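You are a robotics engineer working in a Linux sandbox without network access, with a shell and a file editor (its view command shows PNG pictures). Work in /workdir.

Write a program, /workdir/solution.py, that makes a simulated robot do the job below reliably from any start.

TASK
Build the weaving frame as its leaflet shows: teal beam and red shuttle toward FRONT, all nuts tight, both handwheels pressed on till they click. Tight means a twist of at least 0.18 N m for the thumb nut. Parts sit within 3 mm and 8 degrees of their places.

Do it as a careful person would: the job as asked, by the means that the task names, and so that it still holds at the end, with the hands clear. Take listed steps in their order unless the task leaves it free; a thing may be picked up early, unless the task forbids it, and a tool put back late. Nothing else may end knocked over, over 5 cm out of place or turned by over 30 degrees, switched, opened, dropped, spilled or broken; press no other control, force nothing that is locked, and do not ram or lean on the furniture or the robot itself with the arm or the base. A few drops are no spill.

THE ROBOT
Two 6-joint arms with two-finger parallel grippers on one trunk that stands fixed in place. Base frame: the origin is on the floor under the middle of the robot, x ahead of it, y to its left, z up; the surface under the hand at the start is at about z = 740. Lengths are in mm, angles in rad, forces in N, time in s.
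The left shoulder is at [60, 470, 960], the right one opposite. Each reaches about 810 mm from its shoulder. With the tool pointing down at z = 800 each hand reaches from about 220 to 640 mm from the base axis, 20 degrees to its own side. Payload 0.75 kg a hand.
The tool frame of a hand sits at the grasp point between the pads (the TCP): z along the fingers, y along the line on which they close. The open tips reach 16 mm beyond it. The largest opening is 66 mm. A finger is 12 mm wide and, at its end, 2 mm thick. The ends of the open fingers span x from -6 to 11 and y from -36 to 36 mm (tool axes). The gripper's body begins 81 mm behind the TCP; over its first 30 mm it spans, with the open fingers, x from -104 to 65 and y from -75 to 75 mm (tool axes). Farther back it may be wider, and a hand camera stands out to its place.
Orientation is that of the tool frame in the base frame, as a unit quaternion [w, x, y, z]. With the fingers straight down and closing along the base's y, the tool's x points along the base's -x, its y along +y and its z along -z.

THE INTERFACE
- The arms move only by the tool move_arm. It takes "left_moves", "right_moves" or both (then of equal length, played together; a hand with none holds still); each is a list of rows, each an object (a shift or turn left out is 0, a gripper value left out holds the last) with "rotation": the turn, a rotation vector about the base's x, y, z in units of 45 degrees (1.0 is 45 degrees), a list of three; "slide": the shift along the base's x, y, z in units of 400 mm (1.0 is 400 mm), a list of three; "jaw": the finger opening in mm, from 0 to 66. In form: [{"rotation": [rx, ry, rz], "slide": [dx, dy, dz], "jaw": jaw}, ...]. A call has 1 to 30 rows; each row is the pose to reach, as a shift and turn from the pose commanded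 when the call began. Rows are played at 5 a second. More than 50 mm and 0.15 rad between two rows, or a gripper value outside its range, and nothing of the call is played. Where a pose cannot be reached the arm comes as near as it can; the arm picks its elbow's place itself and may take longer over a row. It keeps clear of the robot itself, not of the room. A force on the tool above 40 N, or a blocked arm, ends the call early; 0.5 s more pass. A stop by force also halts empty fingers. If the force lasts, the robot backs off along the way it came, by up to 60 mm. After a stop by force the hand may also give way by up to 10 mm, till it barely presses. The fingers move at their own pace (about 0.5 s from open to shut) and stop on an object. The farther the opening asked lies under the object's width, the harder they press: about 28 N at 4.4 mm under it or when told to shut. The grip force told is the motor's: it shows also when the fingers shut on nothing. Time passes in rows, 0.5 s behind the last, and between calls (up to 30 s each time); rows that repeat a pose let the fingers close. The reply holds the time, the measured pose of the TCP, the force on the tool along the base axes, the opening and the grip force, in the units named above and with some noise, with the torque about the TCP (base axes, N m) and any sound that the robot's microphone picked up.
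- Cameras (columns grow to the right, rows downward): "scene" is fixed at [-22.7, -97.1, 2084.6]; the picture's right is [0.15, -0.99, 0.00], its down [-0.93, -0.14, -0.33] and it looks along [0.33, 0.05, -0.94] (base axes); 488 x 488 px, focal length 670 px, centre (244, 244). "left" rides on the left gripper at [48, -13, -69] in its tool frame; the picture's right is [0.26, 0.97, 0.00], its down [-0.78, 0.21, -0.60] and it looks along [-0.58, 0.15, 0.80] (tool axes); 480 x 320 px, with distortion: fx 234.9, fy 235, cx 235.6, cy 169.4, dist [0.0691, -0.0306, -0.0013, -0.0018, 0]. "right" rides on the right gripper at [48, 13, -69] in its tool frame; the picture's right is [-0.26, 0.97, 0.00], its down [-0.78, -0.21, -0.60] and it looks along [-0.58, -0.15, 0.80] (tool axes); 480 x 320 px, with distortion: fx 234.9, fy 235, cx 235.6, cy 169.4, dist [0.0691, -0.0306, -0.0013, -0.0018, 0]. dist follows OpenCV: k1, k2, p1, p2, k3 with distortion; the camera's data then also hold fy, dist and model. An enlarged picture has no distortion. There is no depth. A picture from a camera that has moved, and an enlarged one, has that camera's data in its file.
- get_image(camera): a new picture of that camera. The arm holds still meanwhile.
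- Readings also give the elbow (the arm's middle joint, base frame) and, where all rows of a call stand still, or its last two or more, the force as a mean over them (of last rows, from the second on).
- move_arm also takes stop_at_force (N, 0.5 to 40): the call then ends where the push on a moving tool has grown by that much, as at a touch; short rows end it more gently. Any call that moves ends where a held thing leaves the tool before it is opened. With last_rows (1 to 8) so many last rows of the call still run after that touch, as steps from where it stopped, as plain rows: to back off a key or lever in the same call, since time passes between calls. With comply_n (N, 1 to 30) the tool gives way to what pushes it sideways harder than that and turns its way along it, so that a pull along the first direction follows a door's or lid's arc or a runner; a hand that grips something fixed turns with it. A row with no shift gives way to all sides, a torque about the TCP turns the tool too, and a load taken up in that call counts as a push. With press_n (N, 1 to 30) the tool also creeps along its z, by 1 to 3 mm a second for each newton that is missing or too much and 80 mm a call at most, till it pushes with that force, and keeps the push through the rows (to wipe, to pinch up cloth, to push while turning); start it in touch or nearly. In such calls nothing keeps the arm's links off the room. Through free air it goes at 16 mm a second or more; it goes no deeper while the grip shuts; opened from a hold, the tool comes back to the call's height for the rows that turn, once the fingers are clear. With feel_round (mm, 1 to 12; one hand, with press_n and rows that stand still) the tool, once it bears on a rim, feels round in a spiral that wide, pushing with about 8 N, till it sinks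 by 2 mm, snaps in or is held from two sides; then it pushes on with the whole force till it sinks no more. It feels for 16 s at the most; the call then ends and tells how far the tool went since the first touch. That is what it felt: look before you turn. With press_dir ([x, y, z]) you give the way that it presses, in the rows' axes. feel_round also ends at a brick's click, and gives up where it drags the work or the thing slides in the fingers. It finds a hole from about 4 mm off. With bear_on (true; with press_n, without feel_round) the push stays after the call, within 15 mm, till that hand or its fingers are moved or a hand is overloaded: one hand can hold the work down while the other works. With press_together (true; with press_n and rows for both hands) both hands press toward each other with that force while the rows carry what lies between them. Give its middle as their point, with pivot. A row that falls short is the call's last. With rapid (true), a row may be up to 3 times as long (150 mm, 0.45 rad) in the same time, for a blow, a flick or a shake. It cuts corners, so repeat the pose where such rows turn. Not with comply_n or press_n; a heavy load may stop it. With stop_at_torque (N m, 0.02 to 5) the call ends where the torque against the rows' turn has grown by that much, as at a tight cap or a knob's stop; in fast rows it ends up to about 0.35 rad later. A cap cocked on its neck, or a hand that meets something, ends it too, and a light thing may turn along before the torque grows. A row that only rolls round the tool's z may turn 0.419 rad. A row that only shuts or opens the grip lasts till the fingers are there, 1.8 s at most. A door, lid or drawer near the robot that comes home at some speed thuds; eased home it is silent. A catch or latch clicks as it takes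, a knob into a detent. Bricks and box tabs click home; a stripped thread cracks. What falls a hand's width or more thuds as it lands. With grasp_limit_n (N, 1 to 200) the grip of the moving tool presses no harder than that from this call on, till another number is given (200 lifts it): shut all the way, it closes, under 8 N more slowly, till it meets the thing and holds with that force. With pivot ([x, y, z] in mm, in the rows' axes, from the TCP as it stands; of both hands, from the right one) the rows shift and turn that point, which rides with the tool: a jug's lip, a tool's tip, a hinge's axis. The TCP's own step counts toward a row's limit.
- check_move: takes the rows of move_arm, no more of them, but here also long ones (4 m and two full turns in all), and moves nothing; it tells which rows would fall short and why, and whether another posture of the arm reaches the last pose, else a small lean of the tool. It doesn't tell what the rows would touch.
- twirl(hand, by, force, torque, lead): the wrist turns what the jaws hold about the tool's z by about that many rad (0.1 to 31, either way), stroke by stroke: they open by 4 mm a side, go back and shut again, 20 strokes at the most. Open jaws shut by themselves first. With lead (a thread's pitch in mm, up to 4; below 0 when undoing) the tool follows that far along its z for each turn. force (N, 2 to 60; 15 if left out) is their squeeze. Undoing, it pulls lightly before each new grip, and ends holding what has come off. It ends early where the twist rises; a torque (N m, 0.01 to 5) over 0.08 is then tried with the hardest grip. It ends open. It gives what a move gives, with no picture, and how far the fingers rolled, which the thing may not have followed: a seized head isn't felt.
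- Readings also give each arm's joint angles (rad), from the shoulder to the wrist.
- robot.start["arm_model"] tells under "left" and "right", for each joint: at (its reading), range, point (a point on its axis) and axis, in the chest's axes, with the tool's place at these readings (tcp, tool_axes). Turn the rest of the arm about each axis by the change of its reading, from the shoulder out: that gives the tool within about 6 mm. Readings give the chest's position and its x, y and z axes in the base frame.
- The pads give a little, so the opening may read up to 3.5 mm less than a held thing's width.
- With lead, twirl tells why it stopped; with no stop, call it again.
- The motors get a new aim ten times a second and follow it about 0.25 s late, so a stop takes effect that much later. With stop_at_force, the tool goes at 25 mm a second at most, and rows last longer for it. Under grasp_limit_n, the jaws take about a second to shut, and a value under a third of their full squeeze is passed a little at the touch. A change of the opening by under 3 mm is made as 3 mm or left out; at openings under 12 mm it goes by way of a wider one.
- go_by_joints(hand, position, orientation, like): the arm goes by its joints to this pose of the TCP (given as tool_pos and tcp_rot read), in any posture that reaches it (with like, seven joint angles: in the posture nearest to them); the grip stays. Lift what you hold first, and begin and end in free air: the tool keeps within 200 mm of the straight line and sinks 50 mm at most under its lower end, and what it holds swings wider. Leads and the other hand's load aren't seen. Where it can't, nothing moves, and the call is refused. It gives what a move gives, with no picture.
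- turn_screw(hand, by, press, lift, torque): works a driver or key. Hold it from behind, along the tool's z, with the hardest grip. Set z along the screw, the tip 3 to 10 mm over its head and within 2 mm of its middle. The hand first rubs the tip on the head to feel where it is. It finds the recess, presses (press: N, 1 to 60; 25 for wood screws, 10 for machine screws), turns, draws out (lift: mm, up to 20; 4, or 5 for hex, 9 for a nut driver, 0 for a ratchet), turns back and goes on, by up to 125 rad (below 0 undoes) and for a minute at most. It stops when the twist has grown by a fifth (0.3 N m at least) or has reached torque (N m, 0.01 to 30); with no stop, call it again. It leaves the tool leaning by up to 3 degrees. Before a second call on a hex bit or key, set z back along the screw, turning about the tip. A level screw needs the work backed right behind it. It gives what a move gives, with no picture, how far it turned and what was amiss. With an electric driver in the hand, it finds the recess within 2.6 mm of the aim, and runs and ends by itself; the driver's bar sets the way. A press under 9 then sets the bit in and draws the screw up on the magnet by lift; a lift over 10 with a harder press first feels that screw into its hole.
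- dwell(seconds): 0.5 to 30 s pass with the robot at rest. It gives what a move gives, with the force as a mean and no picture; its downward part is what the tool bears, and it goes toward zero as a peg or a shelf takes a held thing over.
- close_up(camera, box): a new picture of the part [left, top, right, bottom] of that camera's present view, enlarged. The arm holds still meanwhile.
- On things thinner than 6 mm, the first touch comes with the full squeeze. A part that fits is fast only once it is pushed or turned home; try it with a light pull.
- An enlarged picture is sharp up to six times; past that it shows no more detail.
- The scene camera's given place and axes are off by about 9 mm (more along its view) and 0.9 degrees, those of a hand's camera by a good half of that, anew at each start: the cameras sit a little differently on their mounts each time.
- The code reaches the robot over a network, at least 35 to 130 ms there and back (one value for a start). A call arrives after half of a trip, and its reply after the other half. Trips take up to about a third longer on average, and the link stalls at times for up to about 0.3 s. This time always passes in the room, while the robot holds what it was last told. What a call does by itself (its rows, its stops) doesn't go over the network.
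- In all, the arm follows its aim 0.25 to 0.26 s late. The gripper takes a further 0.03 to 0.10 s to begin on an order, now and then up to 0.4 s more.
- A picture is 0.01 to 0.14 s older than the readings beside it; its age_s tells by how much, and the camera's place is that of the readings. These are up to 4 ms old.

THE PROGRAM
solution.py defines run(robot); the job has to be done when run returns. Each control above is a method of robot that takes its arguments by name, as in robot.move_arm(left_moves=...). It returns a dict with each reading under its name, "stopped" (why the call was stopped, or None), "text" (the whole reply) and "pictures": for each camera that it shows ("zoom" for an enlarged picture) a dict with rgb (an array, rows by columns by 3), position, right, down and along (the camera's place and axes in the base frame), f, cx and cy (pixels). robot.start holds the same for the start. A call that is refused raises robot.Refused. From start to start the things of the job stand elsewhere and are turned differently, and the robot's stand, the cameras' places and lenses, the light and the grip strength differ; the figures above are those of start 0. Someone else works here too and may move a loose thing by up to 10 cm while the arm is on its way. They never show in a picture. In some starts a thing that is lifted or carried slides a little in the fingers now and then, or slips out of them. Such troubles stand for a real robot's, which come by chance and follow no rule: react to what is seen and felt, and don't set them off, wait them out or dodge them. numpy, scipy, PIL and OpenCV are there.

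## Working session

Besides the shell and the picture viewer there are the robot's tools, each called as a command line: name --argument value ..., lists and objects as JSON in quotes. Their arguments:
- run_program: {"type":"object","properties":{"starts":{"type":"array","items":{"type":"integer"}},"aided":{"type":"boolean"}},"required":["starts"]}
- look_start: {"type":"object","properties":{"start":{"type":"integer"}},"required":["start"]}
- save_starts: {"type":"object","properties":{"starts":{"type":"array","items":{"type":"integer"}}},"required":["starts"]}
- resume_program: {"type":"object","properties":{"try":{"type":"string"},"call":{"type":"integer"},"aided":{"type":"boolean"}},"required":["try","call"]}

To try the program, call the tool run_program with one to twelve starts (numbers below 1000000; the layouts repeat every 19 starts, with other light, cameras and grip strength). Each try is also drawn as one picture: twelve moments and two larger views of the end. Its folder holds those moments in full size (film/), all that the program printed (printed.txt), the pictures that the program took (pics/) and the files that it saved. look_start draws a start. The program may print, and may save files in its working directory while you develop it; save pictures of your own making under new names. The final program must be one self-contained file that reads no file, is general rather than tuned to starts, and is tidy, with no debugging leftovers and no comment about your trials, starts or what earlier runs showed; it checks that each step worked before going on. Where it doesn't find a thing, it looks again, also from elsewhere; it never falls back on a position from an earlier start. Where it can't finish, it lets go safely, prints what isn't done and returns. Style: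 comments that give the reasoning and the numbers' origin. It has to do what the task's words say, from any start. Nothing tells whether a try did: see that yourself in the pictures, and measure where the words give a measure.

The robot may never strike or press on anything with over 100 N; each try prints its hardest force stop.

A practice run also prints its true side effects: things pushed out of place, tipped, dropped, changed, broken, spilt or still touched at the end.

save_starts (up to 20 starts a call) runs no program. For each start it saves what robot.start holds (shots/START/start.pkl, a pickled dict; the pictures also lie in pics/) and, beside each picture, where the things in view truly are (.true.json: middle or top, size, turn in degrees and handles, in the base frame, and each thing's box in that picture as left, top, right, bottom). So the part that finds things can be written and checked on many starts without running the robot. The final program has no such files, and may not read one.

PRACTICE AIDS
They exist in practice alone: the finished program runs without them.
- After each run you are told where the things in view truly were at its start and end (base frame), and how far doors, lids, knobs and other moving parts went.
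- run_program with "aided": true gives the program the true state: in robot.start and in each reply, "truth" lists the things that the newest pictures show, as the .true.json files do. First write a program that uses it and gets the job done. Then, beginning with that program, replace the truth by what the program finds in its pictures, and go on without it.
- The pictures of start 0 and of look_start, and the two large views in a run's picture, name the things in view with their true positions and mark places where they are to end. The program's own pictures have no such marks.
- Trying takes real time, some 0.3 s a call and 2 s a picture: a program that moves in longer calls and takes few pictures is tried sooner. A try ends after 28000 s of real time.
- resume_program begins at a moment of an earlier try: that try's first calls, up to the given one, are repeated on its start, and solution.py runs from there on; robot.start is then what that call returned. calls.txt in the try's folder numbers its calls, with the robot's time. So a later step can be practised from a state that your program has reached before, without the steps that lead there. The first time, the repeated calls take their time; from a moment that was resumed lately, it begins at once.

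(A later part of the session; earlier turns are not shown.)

```bash
cd /workdir && ls && wc -l src/*.py dev/*.py && cat mk.sh && cat src/a_geometry.py src/b_solids.py
```

```text
dev
mk.sh
mont.py
pics
runs
shots
solution.py
src
start0
    79 src/a_geometry.py
    95 src/b_solids.py
    98 src/b_things.py
   124 src/c_kinematics.py
   288 src/d_edges.py
   228 src/e_locate.py
   104 src/f_room.py
   180 src/g_search.py
   218 src/h_arm.py
   193 src/i_bench.py
    64 dev/ba.py
    61 dev/basic.py
    13 dev/cam.py
    21 dev/core.py
    37 dev/devlog.py
    30 dev/e1.py
     7 dev/e10.py
    10 dev/e11.py
    19 dev/e12.py
    13 dev/e13.py
    15 dev/e14.py
    14 dev/e15.py
    47 dev/e16.py
    20 dev/e17.py
    22 dev/e18.py
    14 dev/e19.py
    17 dev/e2.py
    31 dev/e20.py
    30 dev/e21.py
    22 dev/e3.py
    53 dev/e4.py
    18 dev/e5.py
   107 dev/grid0.py
    12 dev/plot.py
    45 dev/pshapes.py
    22 dev/replay.py
    10 dev/show.py
     4 dev/t1.py
    18 dev/t10.py
    13 dev/t11.py
    11 dev/t12.py
    21 dev/t13.py
    11 dev/t14.py
    14 dev/t15.py
     4 dev/t16.py
     7 dev/t17.py
    32 dev/t18.py
    13 dev/t19.py
    10 dev/t2.py
     8 dev/t20.py
    29 dev/t21.py
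     6 dev/t22.py
    11 dev/t23.py
    21 dev/t24.py
     9 dev/t25.py
     8 dev/t26.py
    40 dev/t27.py
    41 dev/t28.py
    16 dev/t29.py
     9 dev/t3.py
     9 dev/t4.py
    15 dev/t5.py
     7 dev/t6.py
    52 dev/t7.py
    12 dev/t8.py
     4 dev/t9.py
     9 dev/v.py
    14 dev/v5.py
    33 dev/x.py
  2892 total
#!/bin/bash
# development build: sources + log helper + an experiment
cd /workdir; cat src/*.py dev/devlog.py $@ > solution.py
import itertools

import cv2
import numpy as np
from scipy.spatial.transform import Rotation

# ======================================================================================
# Poses. Lengths are in mm; angles are in rad unless a name or comment says degrees.
# ======================================================================================

DEG = np.pi / 180
EX, EY, EZ = np.eye(3)


def turn(vector):
    """Rotation matrix of a rotation vector."""
    return cv2.Rodrigues(np.array(vector, float))[0]


def turn_of(matrix):
    """Rotation vector of a rotation matrix or a pose, or of each in a row of them."""
    return Rotation.from_matrix(matrix[..., :3, :3]).as_rotvec()


def pose(position=(0, 0, 0), rotation=None):
    T = np.eye(4)
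    T[:3, 3] = position
    if rotation is not None:
        T[:3, :3] = rotation
    return T


def shift(x=0.0, y=0.0, z=0.0):
    return pose((x, y, z))


def spin(axis, angle):
    return pose(rotation=turn(np.asarray(axis) * angle))


def flat(x, y, z, yaw):
    return shift(x, y, z) @ spin(EZ, yaw)


def inverse(T):
    return pose(-T[:3, :3].T @ T[:3, 3], T[:3, :3].T)


def carry(T, points):
    return np.asarray(points, float) @ T[:3, :3].T + T[:3, 3]


def yaw_of(T):
    return np.arctan2(T[1, 0] - T[0, 1], T[0, 0] + T[1, 1])


def wrap(angle):
    return (angle + np.pi) % (2 * np.pi) - np.pi


def unit(v):
    return v / np.maximum(np.linalg.norm(v, axis=-1, keepdims=True), 1e-12)


def nudge(T, step):
    """T shifted by step[:3] and turned about its own origin by step[3:] (outer axes)."""
    return pose(T[:3, 3] + step[:3], turn(step[3:]) @ T[:3, :3])


def gap(T_from, T_to):
    """The step that nudges one pose onto the other."""
    turned = T_to[..., :3, :3] @ T_from[..., :3, :3].swapaxes(-1, -2)
    return np.concatenate([T_to[..., :3, 3] - T_from[..., :3, 3], turn_of(turned)], -1)


def size_of(step):
    """A step's length in mm and its turn in degrees."""
    return np.linalg.norm(step[:3]), np.linalg.norm(step[3:]) / DEG


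# ======================================================================================
# Shapes. Every thing is a set of convex solids, which serve to predict the edges in a
# picture, to tell what hides what, and to keep the hands clear.
# ======================================================================================

# Colours of upward faces, read from pictures whose colour cast was taken out on the mat.
COLOURS = {
    "mat": (92, 117, 148), "wood": (212, 180, 130), "board": (204, 161, 111),
    "walnut": (152, 112, 84), "brass": (175, 139, 62), "teal": (73, 158, 161),
    "cream": (235, 235, 218), "red": (147, 55, 57), "black": (66, 65, 63),
    "hole": (44, 34, 27), "steel": (200, 200, 200), "label": (98, 158, 158),
    "mirror": (125, 110, 90), "table": (204, 176, 130), "finger": (50, 48, 45),
}
MATERIALS = list(COLOURS)
PALETTE = np.array(list(COLOURS.values()), float)


class Solid:
    """A convex solid lofted through rings that have the same number of corners."""

    def __init__(self, rings, material):
        rings = np.array(rings, float)
        count, n = rings.shape[:2]
        self.material = MATERIALS.index(material)
        self.corners = rings.reshape(-1, 3)
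        faces = [list(range(n)), [(count - 1) * n + i for i in range(n)]]
        for r, i in itertools.product(range(count - 1), range(n)):
            j = (i + 1) % n
            faces.append([r * n + i, r * n + j, (r + 1) * n + j, (r + 1) * n + i])
        middle = self.corners.mean(0)
        normals, shared = [], {}
        for k, face in enumerate(faces):
            p = self.corners[face] - self.corners[face].mean(0)
            normal = unit(np.cross(p, np.roll(p, -1, 0)).sum(0))
            normals.append(normal * np.sign(normal @ (self.corners[face].mean(0) - middle)))
            for a, b in zip(face, face[1:] + face[:1]):
                shared.setdefault((min(a, b), max(a, b)), []).append(k)
        self.normals = np.array(normals)
        self.offsets = (self.corners @ self.normals.T).max(0)
        self.ends = self.corners[np.array(list(shared))]
        self.sides = self.normals[np.array(list(shared.values()))]


def box(x, y, z, material):
    """A box between the limits given for each axis."""
    ring = [(x[0], y[0]), (x[1], y[0]), (x[1], y[1]), (x[0], y[1])]
    return Solid([[(a, b, c) for a, b in ring] for c in z], material)


def lathe(axis, profile, material, at=(0, 0, 0), n=24):
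    """A round solid along a local axis; the profile lists (place on the axis, radius)."""
    angles = (np.arange(n) + 0.5) * 2 * np.pi / n
    # The corners stand out as far as the facets fall short of the circle.
    circle = np.stack([np.cos(angles), np.sin(angles)], 1) * 2 / (1 + np.cos(np.pi / n))
    rings = [np.roll(np.c_[np.full(n, s), circle * r], axis, 1) + at for s, r in profile]
    return Solid(rings, material)


def both(half):
    return (-half, half)


class Shape:
    def __init__(self, solids):
        self.solids = solids
        self.ends = np.concatenate([s.ends for s in solids])
        self.sides = np.concatenate([s.sides for s in solids])
        self.owner = np.concatenate([np.full(len(s.ends), k) for k, s in enumerate(solids)])
        # Facets that meet at under 35 degrees stand for a round surface: no crease shows.
        self.round = (self.sides[:, 0] * self.sides[:, 1]).sum(1) > np.cos(35 * DEG)
        self.corners = np.concatenate([s.corners for s in solids])
        self.low, self.high = self.corners.min(0), self.corners.max(0)
        self.middle = (self.low + self.high) / 2
        self.radius = np.linalg.norm(self.corners - self.middle, axis=1).max()
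        self.centres = np.array([s.corners.mean(0) for s in solids])
        self.radii = np.array([np.linalg.norm(s.corners - c, axis=1).max()
                               for s, c in zip(solids, self.centres)])


class Thing:
    """A shape with a pose: in the room, or in the tool frame of the arm that holds it."""

    def __init__(self, name, shape, T=None, holder=None):
        self.name, self.shape, self.T, self.holder = name, shape, T, holder
        self.seat = None  # its place in the frame, once it is there

    @property
    def world(self):
        return self.T if self.holder is None else self.holder.tool @ self.T

    @property
    def middle(self):
        return carry(self.world, self.shape.middle)
```

```bash
cd /workdir && cat src/b_things.py src/c_kinematics.py src/f_room.py
```

```text
# The kit's sizes were measured in close pictures. The mat's frame has its origin in the
# middle of the mat's top, with x away from the robot; the base's x points away from FRONT.
TABLE_Z, MAT_HALF, GRID_HALF = -9.0, np.array([169.0, 359.2]), np.array([160, 350])
BOARD, SIDE_HEIGHT, CAP_HEIGHT, NUT_HEIGHT, STUD_TOP = 16.0, 45.0, 12.0, 17.0, 82.0
STUD_X, STUD_Y = 95.0, 70.0
BEAM_X, STICK_X = 66.0, 30.0
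SLOTS = [(0.0, 4.5, 16.0), (STICK_X, 3.5, 33.0), (BEAM_X, 6.5, 25.0)]  # x, half width, floor


def base_shape():
    def ring(inset, z):
        return [(a * (115 - inset), b * (86 - inset), z)
                for a, b in ((-1, -1), (1, -1), (1, 1), (-1, 1))]

    solids = [Solid([ring(0, 0), ring(0, BOARD - 1.2), ring(0.3, BOARD - 0.5), ring(1, BOARD)],
                    "board"), box((-108.8, -95), both(25), (BOARD, BOARD + 0.1), "label")]
    for x, y in itertools.product(both(STUD_X), both(STUD_Y)):
        solids += [lathe(2, [(BOARD, 2.9), (69, 2.9)], "mirror", (x, y, 0), 12),
                   lathe(2, [(69, 3), (STUD_TOP - 1, 3), (STUD_TOP, 2.1)], "steel", (x, y, 0), 12)]
    return Shape(solids)


def side_shape():
    limits = sorted([(x * s + w * t, floor if t < 0 else SIDE_HEIGHT)
                     for x, w, floor in SLOTS for s in {1, 1 - 2 * (x > 0)} for t in (-1, 1)])
    limits = [(-110, SIDE_HEIGHT)] + limits + [(110, 0)]
    solids = [box(both(110), both(10), (0, SLOTS[0][2]), "wood")]
    solids += [box((a, b), both(10), (SLOTS[0][2], top), "wood")
               for (a, top), (b, _) in zip(limits, limits[1:]) if top > SLOTS[0][2]]
    return Shape(solids + [bore(x, SIDE_HEIGHT) for x in both(STUD_X)])


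def bore(x, height):
    """A hole shows as a dark disc on both faces."""
    return lathe(2, [(-0.03, 3.6), (height + 0.03, 3.6)], "hole", (x, 0, 0), 12)


def beam_shape(colour):
    return Shape([lathe(1, [(-50, 14.6), (50, 14.6)], colour),
                  lathe(1, [(-59, 14), (59, 14)], "wood"),
                  lathe(1, [(-93.5, 6), (81, 6)], "wood")])


def slat_shape(half, height, drop, material, *more):
    """The heddle and the sticks rest on their ends; the middle hangs between the sides."""
    return Shape([box(both(half), both(80), (0, height), material),
                  box(both(half), both(59), (-drop, 0), material), *more])


def cradle_solids(x, y):
    return [box((x + a, x + b), (y + c, y + d), (0, 12), "wood") for a, b, c, d in (
        (-26, 26, 9, 15), (-26, 26, -15, -9), (20.6, 26, -9, 9), (-26, -20.6, -9, 9))]


def mat_shape():
    """The mat with the holders that are fixed on it."""
    solids = [box(both(MAT_HALF[0]), both(MAT_HALF[1]), (TABLE_Z, 0), "mat"),
              box((-65, 155), (277, 283), (0, 8), "wood"),
              box((-65, 155), (324, 338), (0, 8), "wood")]
    solids += cradle_solids(-134, -150) + cradle_solids(-134, -220)
    solids += [box((-92, 167), (y - 7, y + 7), (0, 24), "wood") for y in (-177, -315)]
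    return Shape(solids)


SHAPES = {
    "base": base_shape(),
    "side": side_shape(),
    "teal beam": beam_shape("teal"),
    "cream beam": beam_shape("cream"),
    "cap": Shape([box((-13, 43), both(10), (0, CAP_HEIGHT), "walnut"),
                  box((23.5, 34.5), both(9), (-6, 0), "walnut"), bore(0, CAP_HEIGHT)]),
    "nut": Shape([lathe(2, [(0, 12.8), (16, 12.8)], "mirror"),
                  lathe(2, [(0.1, 12), (NUT_HEIGHT, 12)], "brass"),
                  lathe(2, [(-0.03, 3.2), (1, 3.2)], "hole", n=12)]),
    "wheel": Shape([lathe(1, [(-8, 18.5), (-6.5, 19.9), (6.5, 19.9), (8, 18.5)], "black", n=32),
                    lathe(1, [(0, 6.5), (8.03, 6.5)], "hole"),
                    lathe(1, [(-8.1, 8), (0, 8)], "brass")]),
    "heddle": slat_shape(4, 77, 7, "wood", box(both(4.02), both(58), (8, 65), "mirror")),
    "shed stick": slat_shape(3, 23.5, 8, "walnut"),
    "shuttle": slat_shape(3, 23.5, 8, "wood", box(both(5.2), both(52.5), (-1, 18), "red")),
    "mat": mat_shape(),
    "table": Shape([box((-205, 420), (-420, 560), (-40, TABLE_Z), "table")]),
}

# The fingers, measured in the hands' own pictures: x along the tip, y outward from the
# gripping face, z along the tool. Their faces toe in by 0.1 rad, so they hold by the tips.
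FINGER_TIP = 16.0
FINGER = [[(-1.56, 0, FINGER_TIP), (8.41, 0, FINGER_TIP), (8.41, 1.88, FINGER_TIP),
           (-1.56, 1.88, FINGER_TIP)],
          [(-17.85, 4.55, -30), (17.57, 4.55, -30), (17.57, 22.3, -30), (-17.85, 22.3, -30)]]
KNUCKLE = [FINGER[1], [(-25, 6, -45), (29.5, 6, -45), (29.5, 29, -45), (-25, 29, -45)],
           [(-25, 6, -56), (29.5, 6, -56), (29.5, 29, -56), (-25, 29, -56)]]


def fingers_shape(opening):
    return Shape([Solid((np.array(rings) + (0, opening / 2, 0)) * (1, side, 1), "finger")
                  for rings in (FINGER, KNUCKLE) for side in (-1, 1)])

# ======================================================================================
# The arms' geometry, from robot.start["arm_model"] and the cameras' data.
# ======================================================================================

SHOULDER = np.array([60.0, 470.0, 960.0])  # the left one; the right is its mirror image
UPPER_ARM, FOREARM, HAND = np.array([60.0, 0.0, 300.0]), 300.0, 199.8
LOWEST = np.array([-3.054, -1.815, 0.035, -3.054, -1.83, -3.054])
HIGHEST = np.array([3.054, 1.2217, 3.107, 3.054, 2.2, 3.054])
CAMERA_AT = np.array([47.8, -13.0, -69.3])  # left camera in its tool frame
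CAMERA_AXES = np.array([[0.2563, 0.9666, 0], [-0.7753, 0.2055, -0.5972], [-0.5772, 0.153, 0.8021]])


def hinge(axis, angles):
    """Turns about the y (1) or z (2) axis, one matrix for each angle."""
    a, b = (axis + 1) % 3, (axis + 2) % 3
    T = np.tile(np.eye(4), np.shape(angles) + (1, 1))
    T[..., a, a] = T[..., b, b] = np.cos(angles)
    T[..., b, a], T[..., a, b] = np.sin(angles), -np.sin(angles)
    return T


def links(side, q):
    """Shoulder, elbow, wrist and tool poses in the robot's frame; side is 1 for left."""
    shoulder = pose(SHOULDER * (1, side, 1)) @ hinge(2, -side * q[..., 0]) @ hinge(1, q[..., 1])
    elbow = shoulder @ pose(UPPER_ARM) @ hinge(1, q[..., 2])
    wrist = elbow @ shift(z=FOREARM) @ hinge(2, -side * q[..., 3]) @ hinge(1, q[..., 4])
    return shoulder, elbow, wrist, wrist @ hinge(2, -side * q[..., 5]) @ shift(z=HAND)


def joints_for(side, T):
    """Joint angles, elbow up, for tool poses in the robot's frame. A pose that is too far
    away gives a straight arm."""
    w = T[..., :3, 3] - T[..., :3, 2] * HAND - SHOULDER * (1, side, 1)
    heading, out = np.arctan2(w[..., 1], w[..., 0]), np.hypot(w[..., 0], w[..., 1])
    upper, crank = np.linalg.norm(UPPER_ARM), np.arctan2(UPPER_ARM[0], UPPER_ARM[2])
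    cosine = ((w ** 2).sum(-1) - upper ** 2 - FOREARM ** 2) / (2 * upper * FOREARM)
    bend = np.arccos(np.clip(cosine, -1, 1))
    lift = (np.arctan2(out, w[..., 2]) - crank
            - np.arctan2(FOREARM * np.sin(bend), upper + FOREARM * np.cos(bend)))
    M = hinge(1, -lift - bend - crank) @ hinge(2, -heading) @ T
    return np.stack([-side * heading, lift, bend + crank,
                     -side * np.arctan2(M[..., 1, 2], M[..., 0, 2]),
                     np.arccos(np.clip(M[..., 2, 2], -1, 1)),
                     -side * np.arctan2(M[..., 2, 1], -M[..., 2, 0])], -1)


def nominal_mount(side):
    axes = CAMERA_AXES * (1, side, 1) * np.array([[side], [1], [1]])
    return pose(CAMERA_AT * (1, side, 1), Rotation.from_matrix(axes.T).as_matrix())


class Calibration:
    """Where an arm's tool truly is, in the mat's frame, for given joint readings.

    Unknown are a zero error for each joint, the sag of three joints under the arm's
    weight, the robot's place by the mat and the camera's seat on the gripper. They are
    fitted anew to all camera poses that have been measured on the mat's grid."""

    SPREAD = np.r_[[0.04] * 6, [0.01] * 3, 30, 30, 4, 0.004, 0.004, 0.04, [0.4] * 3, [0.004] * 3]

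    def __init__(self, side, stand, mount):
        self.side, self.first_stand, self.first_mount = side, stand, mount
        self.values = np.zeros(len(self.SPREAD))
        self.doubt = np.diag(self.SPREAD ** 2)
        self.readings, self.poses, self.weights = [], [], []

    def stand(self, values=None):
        values = self.values if values is None else values
        return nudge(self.first_stand, values[9:15])

    def mount(self, values=None):
        values = self.values if values is None else values
        return nudge(self.first_mount, values[15:])

    def error(self, q, values=None):
        values = self.values if values is None else values
        upper = np.sin(q[..., 1] + 0.2)
        fore = np.sin(q[..., 1] + q[..., 2])
        hand = np.sin(q[..., 1] + q[..., 2] + q[..., 4])
        error = np.zeros(q.shape) + values[:6]
        error[..., 1] += values[6] * (upper + fore / 2 - 1.2)
        error[..., 2] += values[7] * (fore + hand / 4 - 1.0)
        error[..., 4] += values[8] * hand
        return error

    def tool(self, q, values=None):
        return self.stand(values) @ links(self.side, q + self.error(q, values))[3]

    def camera(self, q, values=None):
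        return self.tool(q, values) @ self.mount(values)

    def joints(self, T):
        """The readings at which the tool truly has these poses."""
        true = joints_for(self.side, inverse(self.stand()) @ T)
        return true - self.error(true - self.error(true))

    def slopes(self, q):
        camera = self.camera(q)
        return np.stack([gap(camera, self.camera(q, self.values + step)) / 1e-5
                         for step in np.eye(len(self.values)) * 1e-5], -1)

    def camera_doubt(self, q):
        slopes = self.slopes(q)
        return slopes @ self.doubt @ slopes.T + MODEL_DOUBT

    def learn(self, q, camera, doubt):
        self.readings.append(q)
        self.poses.append(camera)
        self.weights.append(np.linalg.inv(doubt + MODEL_DOUBT))
        q, poses, weights = (np.array(v) for v in (self.readings, self.poses, self.weights))
        for round_ in range(3):
            miss, slopes = gap(self.camera(q), poses), self.slopes(q)
            # After the first round, poses that disagree with the rest lose their say.
            odd = np.einsum("ni,nij,nj->n", miss, weights, miss) * (round_ > 0)
            weighted = (weights / (1 + odd / 40)[:, None, None]) @ slopes
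            information = np.einsum("nia,nib->ab", weighted, slopes) + np.diag(self.SPREAD ** -2)
            push = np.einsum("nia,ni->a", weighted, miss) - self.values / self.SPREAD ** 2
            self.doubt = np.linalg.inv(information)
            self.values = self.values + self.doubt @ push


# What the fitted model leaves over: 0.3 mm and 0.1 degrees.
MODEL_DOUBT = np.diag([0.3 ** 2] * 3 + [0.0015 ** 2] * 3)

# ======================================================================================
# Keeping clear: a height map of all that stands about, and points that outline a hand.
# ======================================================================================

def skin(solid, spacing):
    """Points all over a convex solid's edges and on lines between its corners."""
    corners = solid.corners
    pairs = solid.ends if len(corners) > 12 else itertools.combinations(corners, 2)
    points = np.concatenate([np.linspace(a, b, 2 + int(np.linalg.norm(b - a) / spacing))
                             for a, b in pairs])
    points = points[(points @ solid.normals.T - solid.offsets).max(1) > -0.5]
    _, first = np.unique(np.rint(points / (0.6 * spacing)), axis=0, return_index=True)
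    return np.r_[corners, points[first]] if len(corners) <= 12 else points[first]


def skin_of(solids, spacing):
    return np.concatenate([skin(solid, spacing) for solid in solids])


# The gripper behind the fingers: rail and motor, an idle camera on a bracket, the camera in
# use (13 mm to either side) and the wrist, in the tool frame.
BODY = Shape([box(both(32), both(75), (-112, -81), "finger"),
              box(both(32), both(40), (-205, -112), "finger"),
              box((-116, -32), both(24), (-145, -95), "finger"),
              box((32, 67), both(32), (-95, -66), "finger")])
BODY_SKIN = skin_of(BODY.solids, 16)
FINGER_SKIN = np.r_[skin(Solid(FINGER, "finger"), 5), skin(Solid(KNUCKLE, "finger"), 10),
                    skin(box(both(20), (4, 30), (-81, -56), "finger"), 14)]
SKINS = {name: skin_of([s for s in shape.solids if s.material != MATERIALS.index("hole")], 8)
         for name, shape in SHAPES.items() if name not in ("mat", "table")}


def finger_points(*openings):
    return np.concatenate([(FINGER_SKIN + (0, opening / 2, 0)) * (1, side, 1)
                           for opening in openings for side in (-1, 1)])


CUPBOARD = (-65.0, -435.0)  # the near corner of its tall part, with 25 mm to spare


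class Heights:
    """The highest point of anything over each 1.5 mm cell, spread by a few margins."""

    CELL, LOW, SIZE = 1.5, np.array([-330.0, -540.0]), (500, 800)
    MARGINS = (0.8, 2.0, 3.5, 6.0, 12.0)

    def __init__(self, stand, placed):
        """stand: the robot's pose. placed: (shape, pose) pairs."""
        x, y = np.meshgrid(*[low + np.arange(n) * self.CELL
                             for low, n in zip(self.LOW, self.SIZE)], indexing="ij")
        # The leaflet leans back from 30 mm behind the mat; a cloth lies off its left end.
        self.top = np.where(np.abs(y) < 235, np.clip(1.35 * (x - 205), TABLE_Z, 260), TABLE_Z)
        self.top = np.maximum(self.top, np.clip(y - 430, TABLE_Z, 45)).astype(np.float32)
        # A cupboard stands by the table's right end, and the arms' plate before its front.
        self.top[y < CUPBOARD[1]] = 60
        ahead = (x - stand[0, 3]) * stand[0, 0] + (y - stand[1, 3]) * stand[1, 0]
        self.top[(y < CUPBOARD[1]) & (x > CUPBOARD[0]) & (ahead > 335)] = 2000
        self.top[ahead < 195] = 90
        for shape, T in placed:
            for solid in shape.solids:
                self._add(carry(T, solid.corners))
        self.spread = {}

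    def _add(self, corners):
        cells = (corners[:, 1::-1] - self.LOW[::-1]) / self.CELL
        low = np.maximum(np.floor(cells.min(0)).astype(int) - 1, 0)
        high = np.maximum(np.ceil(cells.max(0)).astype(int) + 2, 0)
        patch = self.top[low[1]:high[1], low[0]:high[0]]
        if patch.size:
            mask = np.zeros(patch.shape, np.uint8)
            hull = cv2.convexHull(np.rint((cells - low) * 16).astype(np.int32))
            cv2.fillConvexPoly(mask, hull, 1, cv2.LINE_8, 4)
            np.maximum(patch, corners[:, 2].max(), out=patch, where=mask > 0)

    def ceiling(self, margin):
        if margin not in self.spread:
            size = 2 * int(margin / self.CELL) + 1
            disc = cv2.getStructuringElement(cv2.MORPH_ELLIPSE, (size, size))
            self.spread[margin] = cv2.dilate(self.top, disc) + margin / 2
        return self.spread[margin]

    def under(self, points, margin):
        cells = np.rint((points[..., :2] - self.LOW) / self.CELL).astype(int)
        return self.ceiling(margin)[cells[..., 0].clip(0, self.SIZE[0] - 1),
                                    cells[..., 1].clip(0, self.SIZE[1] - 1)]

    def clear(self, poses, points, margin):
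        """Whether the points, riding with each of these poses, stay that far off."""
        clear = np.ones(len(poses), bool)
        # Every fifth point weeds out most poses at a fifth of the cost.
        for some in (points[::5], points):
            T = poses[clear]
            moved = some @ T[:, :3, :3].swapaxes(1, 2) + T[:, None, :3, 3]
            clear[clear] = (moved[..., 2] >= self.under(moved, margin)).all(1)
        return clear

    def room(self, poses, points):
        """The widest margin that the points keep at each pose; 0 where they would touch."""
        room, alive = np.zeros(len(poses)), np.arange(len(poses))
        for margin in self.MARGINS:
            alive = alive[self.clear(poses[alive], points, margin)]
            room[alive] = margin
        return room
```

```bash
cd /workdir && cat src/h_arm.py
```

```text
# ======================================================================================
# Moving an arm. Paths are lists of joint readings, one for each row of move_arm.
# ======================================================================================

# Limits with room for slack and zero errors; they also keep elbow and wrist from going
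# straight, where the controller loses its way.
SAFE_LOW = np.array([-1.5, -1.5, 0.45, -2.0, 0.35, -2.98])
SAFE_HIGH = np.array([2.2, 1.19, 2.9, 2.0, 2.1, 2.98])
WIDEST = 66.0
WHOLE_PICTURE = [0, 0, 480, 320]
# In some postures an arm is a millimetre or two off its calibration.
POSTURE_DOUBT = np.diag([0.8 ** 2] * 3 + [0.002 ** 2] * 3)


def slack(q):
    """A joint sags under the arm's weight and sticks till its aim is well ahead. The lead
    (aim less reading) at the middle of that band and the band's half width, as measured
    by reversing each joint in many postures."""
    return (np.array([0, -12 - 13 * q[1], -9.5, 8 * q[3], 0, 0]) / 1000,
            np.array([4.3, 9.5 + 6.5 * q[1], 8.5, 3, 2.4, 6]) / 1000)


class Trouble(Exception):
    """A step did not come out as it should."""


class Arm:
    def __init__(self, robot, name, stand):
        self.robot, self.name = robot, name
        self.side = 1 if name == "left" else -1
        self.model = Calibration(self.side, stand, nominal_mount(self.side))
        self.other = self.load = self.tint = None
        self.bias = pose()  # what the last picture added to the calibration, for moves near by
        self.read(robot.start)
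        self.assume(0)

    def read(self, reply):
        # The robot lists a dummy third joint. Its angles come in steps of 1.5 mrad; the
        # tool's place comes in steps of 0.1 mm, and refines them.
        q = np.delete(np.array(reply[self.name + "_joint angles"], float), 2)
        rotation = Rotation.from_quat(np.roll(reply[self.name + "_tcp_rot"], -1)).as_matrix()
        T = links(self.side, q)[3]
        slopes = gap(T, links(self.side, q + 1e-5 * np.eye(6))[3]) / 1e-5
        weighted = slopes / np.repeat([0.05, 0.0006], 3) ** 2
        self.q = q + np.linalg.solve(weighted @ slopes.T + np.eye(6) / 0.0005 ** 2,
                                     weighted @ gap(T, pose(reply[self.name + "_tool_pos"], rotation)))
        self.opening = reply[self.name + "_width"]
        self.force = self.model.stand()[:3, :3] @ reply[self.name + "_ft_force"]

    def assume(self, edge):
        """The robot does not tell its aim; it follows from where each joint is in its band."""
        middle, half = slack(self.q)
        self.aim = self.q + middle + edge * half

    @property
    def told(self):  #DEV
        return links(self.side, self.q)[3]  #DEV

    @property
    def tool(self):
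        return self.bias @ self.model.tool(self.q)

    def reaches(self, poses):
        """How far inside its limits the nearest joint stays, for each pose."""
        q = self.model.joints(poses)
        _, elbow, wrist, _ = links(self.side, q)
        forearm = carry(self.model.stand(), np.linspace(elbow[..., :3, 3], wrist[..., :3, 3], 6))
        fouls = ((forearm[..., 0] > CUPBOARD[0] - 25) & (forearm[..., 1] < CUPBOARD[1] + 25)).any(0)
        return np.minimum(q - SAFE_LOW, SAFE_HIGH - q).min(-1) - fouls * 9

    def outline(self):
        """Points on the hand and its load, in the tool frame."""
        parts = [BODY_SKIN, finger_points(self.opening)]
        if self.load is not None:
            parts.append(carry(self.load.T, SKINS[self.load.name]))
        return np.concatenate(parts)

    def riders(self, tool):
        riders = [(Thing("fingers", fingers_shape(self.opening)), tool)]
        return riders + ([] if self.load is None else [(self.load, tool @ self.load.T)])

    def rows(self, aims, jaw=None):
        steps = gap(links(self.side, self.aim)[3], links(self.side, np.array(aims))[3])
        self.aim = aims[-1]
        grip = {} if jaw is None else {"jaw": float(np.clip(jaw, 0, WIDEST))}
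        return [{"slide": list(step[:3] / 400), "rotation": list(step[3:] / (np.pi / 4)), **grip}
                for step in steps]

    def note(self, reply):
        """Takes in a reply's readings for both arms."""
        for arm in (self, self.other):
            arm.read(reply)
        if reply["stopped"]:
            self.assume(0)
        return reply

    def play(self, aims, jaw=None, **options):
        """Runs through these aims, in as many calls as it takes, unless a call is stopped."""
        for first in range(0, len(aims), 30):
            rows = self.rows(aims[first:first + 30], jaw)
            reply = self.note(self.robot.move_arm(**{self.name + "_moves": rows}, **options))
            if reply["stopped"]:
                break
        return reply

    def aims(self, path):
        """Aims for a path: each joint is led to the edge of its band, the way it is going.
        Also returns the edges at the end."""
        middle, half = slack(self.q)
        edge, last, aims = np.clip((self.aim - self.q - middle) / half, -1, 1), self.q, []
        for q in path:
            edge, last = np.clip(edge + (q - last) / 0.003, -1, 1), q
            middle, half = slack(q)
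            aims.append(q + middle + edge * half)
        return aims, edge

    def follow(self, path, jaw=None, **options):
        """Runs a path through free air."""
        aims, edge = self.aims(path)
        reply = self.play(aims, jaw, **options)
        if not reply["stopped"]:
            self.assume(edge)
        log('   follow', self.name, len(path), gap(self.tool, self.bias @ self.model.tool(path[-1])) * [1, 1, 1, 1e3, 1e3, 1e3], self.force)  #DEV
        return reply

    def paced(self, knots, pace):
        """A path through joint knots, eased at both ends. pace: mm a row at the most; a turn
        of 0.1 rad counts as 36 mm, which keeps rows within 50 mm and 0.15 rad."""
        knots = np.array([self.q] + list(knots))
        fine = np.concatenate([np.linspace(a, b, 2 + int(np.abs(b - a).max() / 0.03))[1:]
                               for a, b in zip(knots, knots[1:])])
        fine = np.r_[[self.q], fine]
        tools = links(self.side, fine)[3]
        steps = gap(tools[:-1], tools[1:])
        lengths = np.maximum(np.linalg.norm(steps[:, :3], axis=1),
                             360 * np.linalg.norm(steps[:, 3:], axis=1)) + 1e-9
        way = np.r_[0, np.cumsum(lengths)]
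        count = int(np.ceil(way[-1] / pace)) + 2 * (way[-1] > 12)
        speeds = np.minimum(np.minimum(np.arange(count) + 1, count - np.arange(count)) / 2.5, 1)
        marks = np.cumsum(speeds) / speeds.sum() * way[-1]
        return np.stack([np.interp(marks, way, column) for column in fine.T], 1)

    def straight(self, *poses):
        """Joint knots along straight lines through these tool poses."""
        knots = []
        for start, end in zip((self.tool,) + poses, poses):
            step = gap(start, end)
            shares = np.linspace(0, 1, 2 + int(max(size_of(step)) / 8))[1:]
            knots += [nudge(start, step * share) for share in shares]
        return self.model.joints(inverse(self.bias) @ np.array(knots))

    def line(self, *poses, pace=20.0, **options):
        return self.follow(self.paced(self.straight(*poses), pace), **options)

    def jog(self, change, rows=1, **options):
        """Adds to the aim of each joint."""
        return self.play(np.linspace(self.aim, self.aim + change, rows + 1)[1:], **options)

    def home_in(self, T, within=2.5, tries=4):
        """Corrects the pose till the readings put the tool that near. Returns the miss."""
        for _ in range(tries):
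            far, turned = size_of(gap(self.tool, T))
            if far < within and turned < within / 2:
                break
            self.line(T)
        return size_of(gap(self.tool, T))[0]

    def steer(self, T, point, rows=1):
        """One fine step that brings a point of the tool frame, and the tool's turn about the
        upright, to where they are at pose T. Waist and elbow stick within 3 to 4 mm, so they
        are left alone: the shoulder sets the height, and the light wrist does the rest."""
        free, at = [1, 3, 4, 5], pose(point)
        tools = self.bias @ self.model.tool(self.q + 1e-5 * np.eye(6)[free]) @ at
        slopes = gap(self.tool @ at, tools)[:, [0, 1, 2, 5]] / 1e-5
        miss = gap(self.tool @ at, T @ at)[[0, 1, 2, 5]]
        log('   steer', gap(self.tool @ at, T @ at) * [1, 1, 1, 1e3, 1e3, 1e3], 1e3 * (self.aim - self.q), self.force)  #DEV
        miss[2] = min(miss[2], 0) * 0.8
        change = np.zeros(6)
        change[free] = np.linalg.solve(slopes.T, miss)
        return self.jog(change, rows)

    def grip(self, opening, **options):
        return self.play([self.aim], jaw=opening, **options)

    def shoot(self, box=WHOLE_PICTURE):
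        """An enlarged picture has no distortion, so even the whole view is taken as one."""
        return self.robot.close_up(camera=self.name, box=list(box))["pictures"]["zoom"]

    def look(self, picture=None):
        """A view from where the hand is, placed by the mat's grid where it shows. Every
        such view also improves the arm's calibration."""
        picture = self.shoot() if picture is None else picture
        # The camera's given pose is finer than the joint readings, which are rounded.
        self.q = joints_for(self.side, camera_pose(picture) @ inverse(nominal_mount(self.side)))
        view = View(picture, self.model.camera(self.q), self.tint)
        self.tint, expected = view.tint, view.T
        spread = self.model.camera_doubt(self.q)
        doubt = None
        if np.trace(spread[3:, 3:]) < 0.012 ** 2:
            doubt = trace_grid(view, 25 * spread)
        if doubt is None and np.trace(spread[3:, 3:]) > 0.006 ** 2:
            view.T = guess_from_grid(view)
            doubt = trace_grid(view, np.diag([10.0 ** 2] * 3 + [0.05 ** 2] * 3))
            if doubt is not None and not self.model.poses:
                count_squares(view)
        miss = gap(expected, view.T)
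        view.placed = doubt is not None and miss @ np.linalg.solve(spread + doubt, miss) < 120
        if view.placed:
            self.model.learn(self.q, view.T, doubt)
            expected = self.model.camera(self.q)
            share = POSTURE_DOUBT @ np.linalg.inv(POSTURE_DOUBT + doubt)
            self.bias = nudge(expected, share @ gap(expected, view.T)) @ inverse(expected)
        view.T = self.bias @ self.model.camera(self.q)
        view.riders = self.riders(self.tool) + self.other.riders(self.other.tool)
        view.riders.append((Thing("body", BODY), self.other.tool))
        log('look', self.name, view.placed, np.round(miss * [1, 1, 1, 1e3, 1e3, 1e3], 1), doubt is not None and round(float(miss @ np.linalg.solve(spread + doubt, miss))), view=view)  #DEV
        return view
```

```bash
cd /workdir && cat src/i_bench.py
```

```text
# ======================================================================================
# The bench: what is known of the room, getting about in it, and looking at things.
# ======================================================================================

DOWN = spin(EY, np.pi)  # the tool pointing down, its camera on the robot's side
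REST = np.array([0.7, -0.62, 2.2, 0.0, 1.56, 0.7])  # folded beside the mat, hand high
MAT_OVER_FLOOR = 749.0  # the table's 740 and the mat's 9; the calibration refines it


class Bench:
    def __init__(self, robot):
        self.robot = robot
        mat = find_mat(robot.start["pictures"]["scene"], MAT_OVER_FLOOR)
        self.arms = [Arm(robot, name, inverse(mat)) for name in ("left", "right")]
        self.arms[0].other, self.arms[1].other = self.arms[::-1]
        self.fixtures = [Thing(name, SHAPES[name], pose()) for name in ("mat", "table")]
        self.parts = [Thing(name, SHAPES[name]) for name, kind in KINDS.items()
                      for _ in range(kind[0])]
        self.base = self.parts[0]
        self.views = []

    @property
    def things(self):
        return self.fixtures + [part for part in self.parts if part.T is not None]

    def heights(self, without=(), more=()):
        placed = [(t.shape, t.T) for t in self.things
                  if t.holder is None and t not in without and t.name != "table"]
        if any(part.T is None for part in self.parts):  # then keep over the tallest of them
            placed.append((Shape([box(both(260), both(430), (0, 95), "wood")]), pose()))
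        return Heights(self.arms[0].model.stand(), placed + list(more))

    def route(self, arm, goal, heights):
        """Joint knots to the goal that keep clear, by way of raised poses if need be."""
        points = arm.outline()

        def raised(q, lift):
            T = arm.model.tool(q)
            inward = unit((arm.model.stand() @ links(arm.side, q)[0] - T)[:3, 3] * (1, 1, 0))
            poses = np.array([pose(EZ * lift + inward * pull) @ T for pull in (0, 20, 50, 90)])
            able = np.flatnonzero(arm.reaches(poses) > 0)
            return [arm.model.joints(poses[able[0]])] if lift and len(able) else []

        def along(knots):
            knots = [arm.q] + knots
            return arm.model.tool(np.concatenate([
                np.linspace(a, b, 2 + int(np.abs(b - a).max() / 0.015))
                for a, b in zip(knots, knots[1:])]))

        lifts = sorted(itertools.product((0, 25, 50, 90, 140), repeat=2), key=sum)
        for margin in (12.0, 6.0):
            for first, last in lifts:
                knots = raised(arm.q, first) + raised(goal, last) + [goal]
                poses = along(knots)
                # The ends may be tighter than the way between them.
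                ends = np.minimum(*[np.linalg.norm(gap(poses, T)[:, :3], axis=1)
                                    for T in (poses[0], poses[-1])]) < 2 * margin
                if (heights.clear(poses[~ends], points, margin).all()
                        and heights.clear(poses[ends][1:], points, 0.8).all()):
                    return knots
        return None

    def travel(self, arm, goal, jaw=None):
        """Takes an arm to these joint readings through free air."""
        knots = self.route(arm, goal, self.heights())
        if knots is None:
            raise Trouble(f"no free way for the {arm.name} arm")
        arm.bias = pose()
        reply = arm.follow(arm.paced(knots, 36 if arm.load is None else 26), jaw)
        if reply["stopped"] or np.abs(arm.q - goal).max() > 0.08:
            log('travel', reply["text"][:300], arm.q - goal)  #DEV
            raise Trouble(f"the {arm.name} arm was held up on its way")

    def rest(self, arm):
        if np.abs(arm.q - REST).max() > 0.1:
            self.travel(arm, REST)

    def viewpoints(self, arm, target, distance, heading=None, lean=(0, 0)):
        """Joint readings that show a point ahead of the fingers, best first."""
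        mount = arm.model.mount()
        spot = carry(mount, unit(np.array([0, -0.36, 1])) * distance)  # clear of the fingers
        out = unit((target - carry(arm.model.stand(), SHOULDER * (1, arm.side, 1))) * (1, 1, 0))
        choices = np.array(list(itertools.product(
            range(-180, 180, 15), range(-30, 61, 10), range(-30, 31, 15)))) * DEG
        tilts = Rotation.from_rotvec(choices[:, 1:2] * np.cross(out, EZ) + choices[:, 2:] * out)
        poses = hinge(2, choices[:, 0]) @ DOWN
        poses[:, :3, :3] = tilts.as_matrix() @ poses[:, :3, :3]
        poses[:, :3, 3] = target - poses[:, :3, :3] @ spot
        q = arm.model.joints(poses)
        steepness = -unit(target - (poses @ mount)[:, :3, 3])[:, 2]
        cost = np.linalg.norm(choices[:, 1:] - np.array(lean) * DEG, axis=1) + 3 * (1 - steepness)
        cost += (0.15 * np.abs(q - arm.q).max(1) if heading is None
                 else 0.7 * np.abs(wrap(choices[:, 0] - heading * DEG)))
        good = np.flatnonzero((arm.reaches(poses) > 0.02) & (steepness > 0.45))
        good = good[np.argsort(cost[good])[:120]]
        return q[good[self.heights().clear(poses[good], arm.outline(), 12.0)]]

    def view_of(self, arm, target, distance, heading=None, lean=(0, 0)):
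        """Goes and looks at a point. Returns None if this arm cannot get it in view."""
        for farther in (1.0, 1.25, 1.6):
            goals = self.viewpoints(arm, np.array(target, float), distance * farther, heading, lean)
            if len(goals):
                self.rest(arm.other)
                self.travel(arm, goals[0], WIDEST if arm.load is None else None)
                return self.look(arm)
        return None

    def look(self, arm):
        self.views.append(arm.look())
        return self.views[-1]

    def calibrate(self, arm):
        """Finds the camera's seat and the arm's errors, and so surveys its half of the mat."""
        side = arm.side
        self.rest(arm.other)
        # The first view takes in a corner of the mat, which tells the bold squares apart.
        self.travel(arm, self.viewpoints(arm, np.array([-120, side * 290.0, 0]), 290, 0)[0])
        shots = []
        for opening in (22.0, 42.0, WIDEST):
            arm.grip(opening)
            shots.append((arm.shoot(), arm.opening))
        arm.model.first_mount, agrees = find_mount(side, shots)
        log('mount', arm.name, gap(nominal_mount(side), arm.model.first_mount) * [1, 1, 1, 1e3, 1e3, 1e3], agrees)  #DEV
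        if not arm.look(shots[-1][0]).placed:
            for distance, heading in ((220, 0), (200, 30), (240, -30), (170, 0)):
                view = self.view_of(arm, (-125, side * 305, 0), distance, side * heading)
                if view is not None and self.views.pop().placed:
                    break
            else:
                raise Trouble(f"the {arm.name} hand's camera does not make out the mat's grid")
        # Headings and leans differ, so that each joint's error shows.
        for x, y, heading, lean in ((-110, 200, 0, (0, 0)), (-70, 320, 60, (-10, 15)),
                                    (70, 320, 15, (0, -15)), (90, 200, -30, (10, 0)),
                                    (0, 200, -75, (20, 15)), (-120, 50, -30, (10, -15)),
                                    (60, 30, 0, (20, 0))):
            self.view_of(arm, (x, side * y, 0), 250, side * heading, (lean[0], side * lean[1]))

    def unfold(self):
        """From wherever they start, both arms go outward, level or rising, to their rests."""
        paths = [arm.paced(arm.straight(arm.model.tool(REST)), 36) for arm in self.arms]
        count = max(len(path) for path in paths)
        rows = {arm.name + "_moves": arm.rows(arm.aims(np.r_[path, [REST] * count][:count])[0], WIDEST)
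                for arm, path in zip(self.arms, paths)}
        self.arms[0].note(self.robot.move_arm(**rows))

    def nearest_arms(self, point):
        """The arms that have empty hands, the nearer one first."""
        shoulders = {arm: carry(arm.model.stand(), SHOULDER * (1, arm.side, 1)) for arm in self.arms}
        return sorted((arm for arm in self.arms if arm.load is None),
                      key=lambda arm: np.linalg.norm(shoulders[arm] - point))

    def look_at(self, point, distance, heading=None):
        for arm in self.nearest_arms(point):
            view = self.view_of(arm, point, distance, heading)
            if view is not None:
                return view
        return None

    def find_all(self, views, near=None):
        """Finds the parts whose places are unknown. While some stay missing, it goes and
        looks where the views show least, first round the place where they last were."""
        spots = np.array(list(itertools.product(range(-180, 181, 30), range(-360, 421, 30), [0.0])))
        wanted = np.ones(len(spots))
        if near is not None:
            wanted += 8 * (np.linalg.norm((spots - near)[:, :2], axis=1) < 130)
        close = np.linalg.norm(spots[:, None] - spots, axis=2) < 75
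        views, counted = list(views), 0
        for round_ in range(16):
            for name in KINDS:
                missing = [part for part in self.parts if part.name == name and part.T is None]
                if missing and views:
                    for part in search(missing, views, self.things, self.arms[0].model.stand()):
                        log('found', name, part.merit, part.middle.round(1), part.T[:3, 2], round(yaw_of(part.T) / DEG))  #DEV
            missing = [part.name for part in self.parts if part.T is None]
            if not missing:
                return
            for view in views[counted:]:
                depth, pixels = view.depth(spots), view.project(spots)
                met = cast(view.stage(self.things), view.T[:3, 3], view.rays(pixels))[0]
                wanted[view.holds(pixels, 15) & (met > depth - 25) & (depth < 380)] *= 0.3
            counted = len(views)
            spot = np.argmax(close @ wanted)
            wanted[close[spot]] *= 0.5
            view = self.look_at(spots[spot], 230, (0, 50, -50)[round_ % 3])
            views += [view] * (view is not None)
        raise Trouble("not to be found: " + ", ".join(missing))

    def survey(self):
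        self.unfold()
        for arm in self.arms:
            self.calibrate(arm)
        self.find_all(self.views)
```

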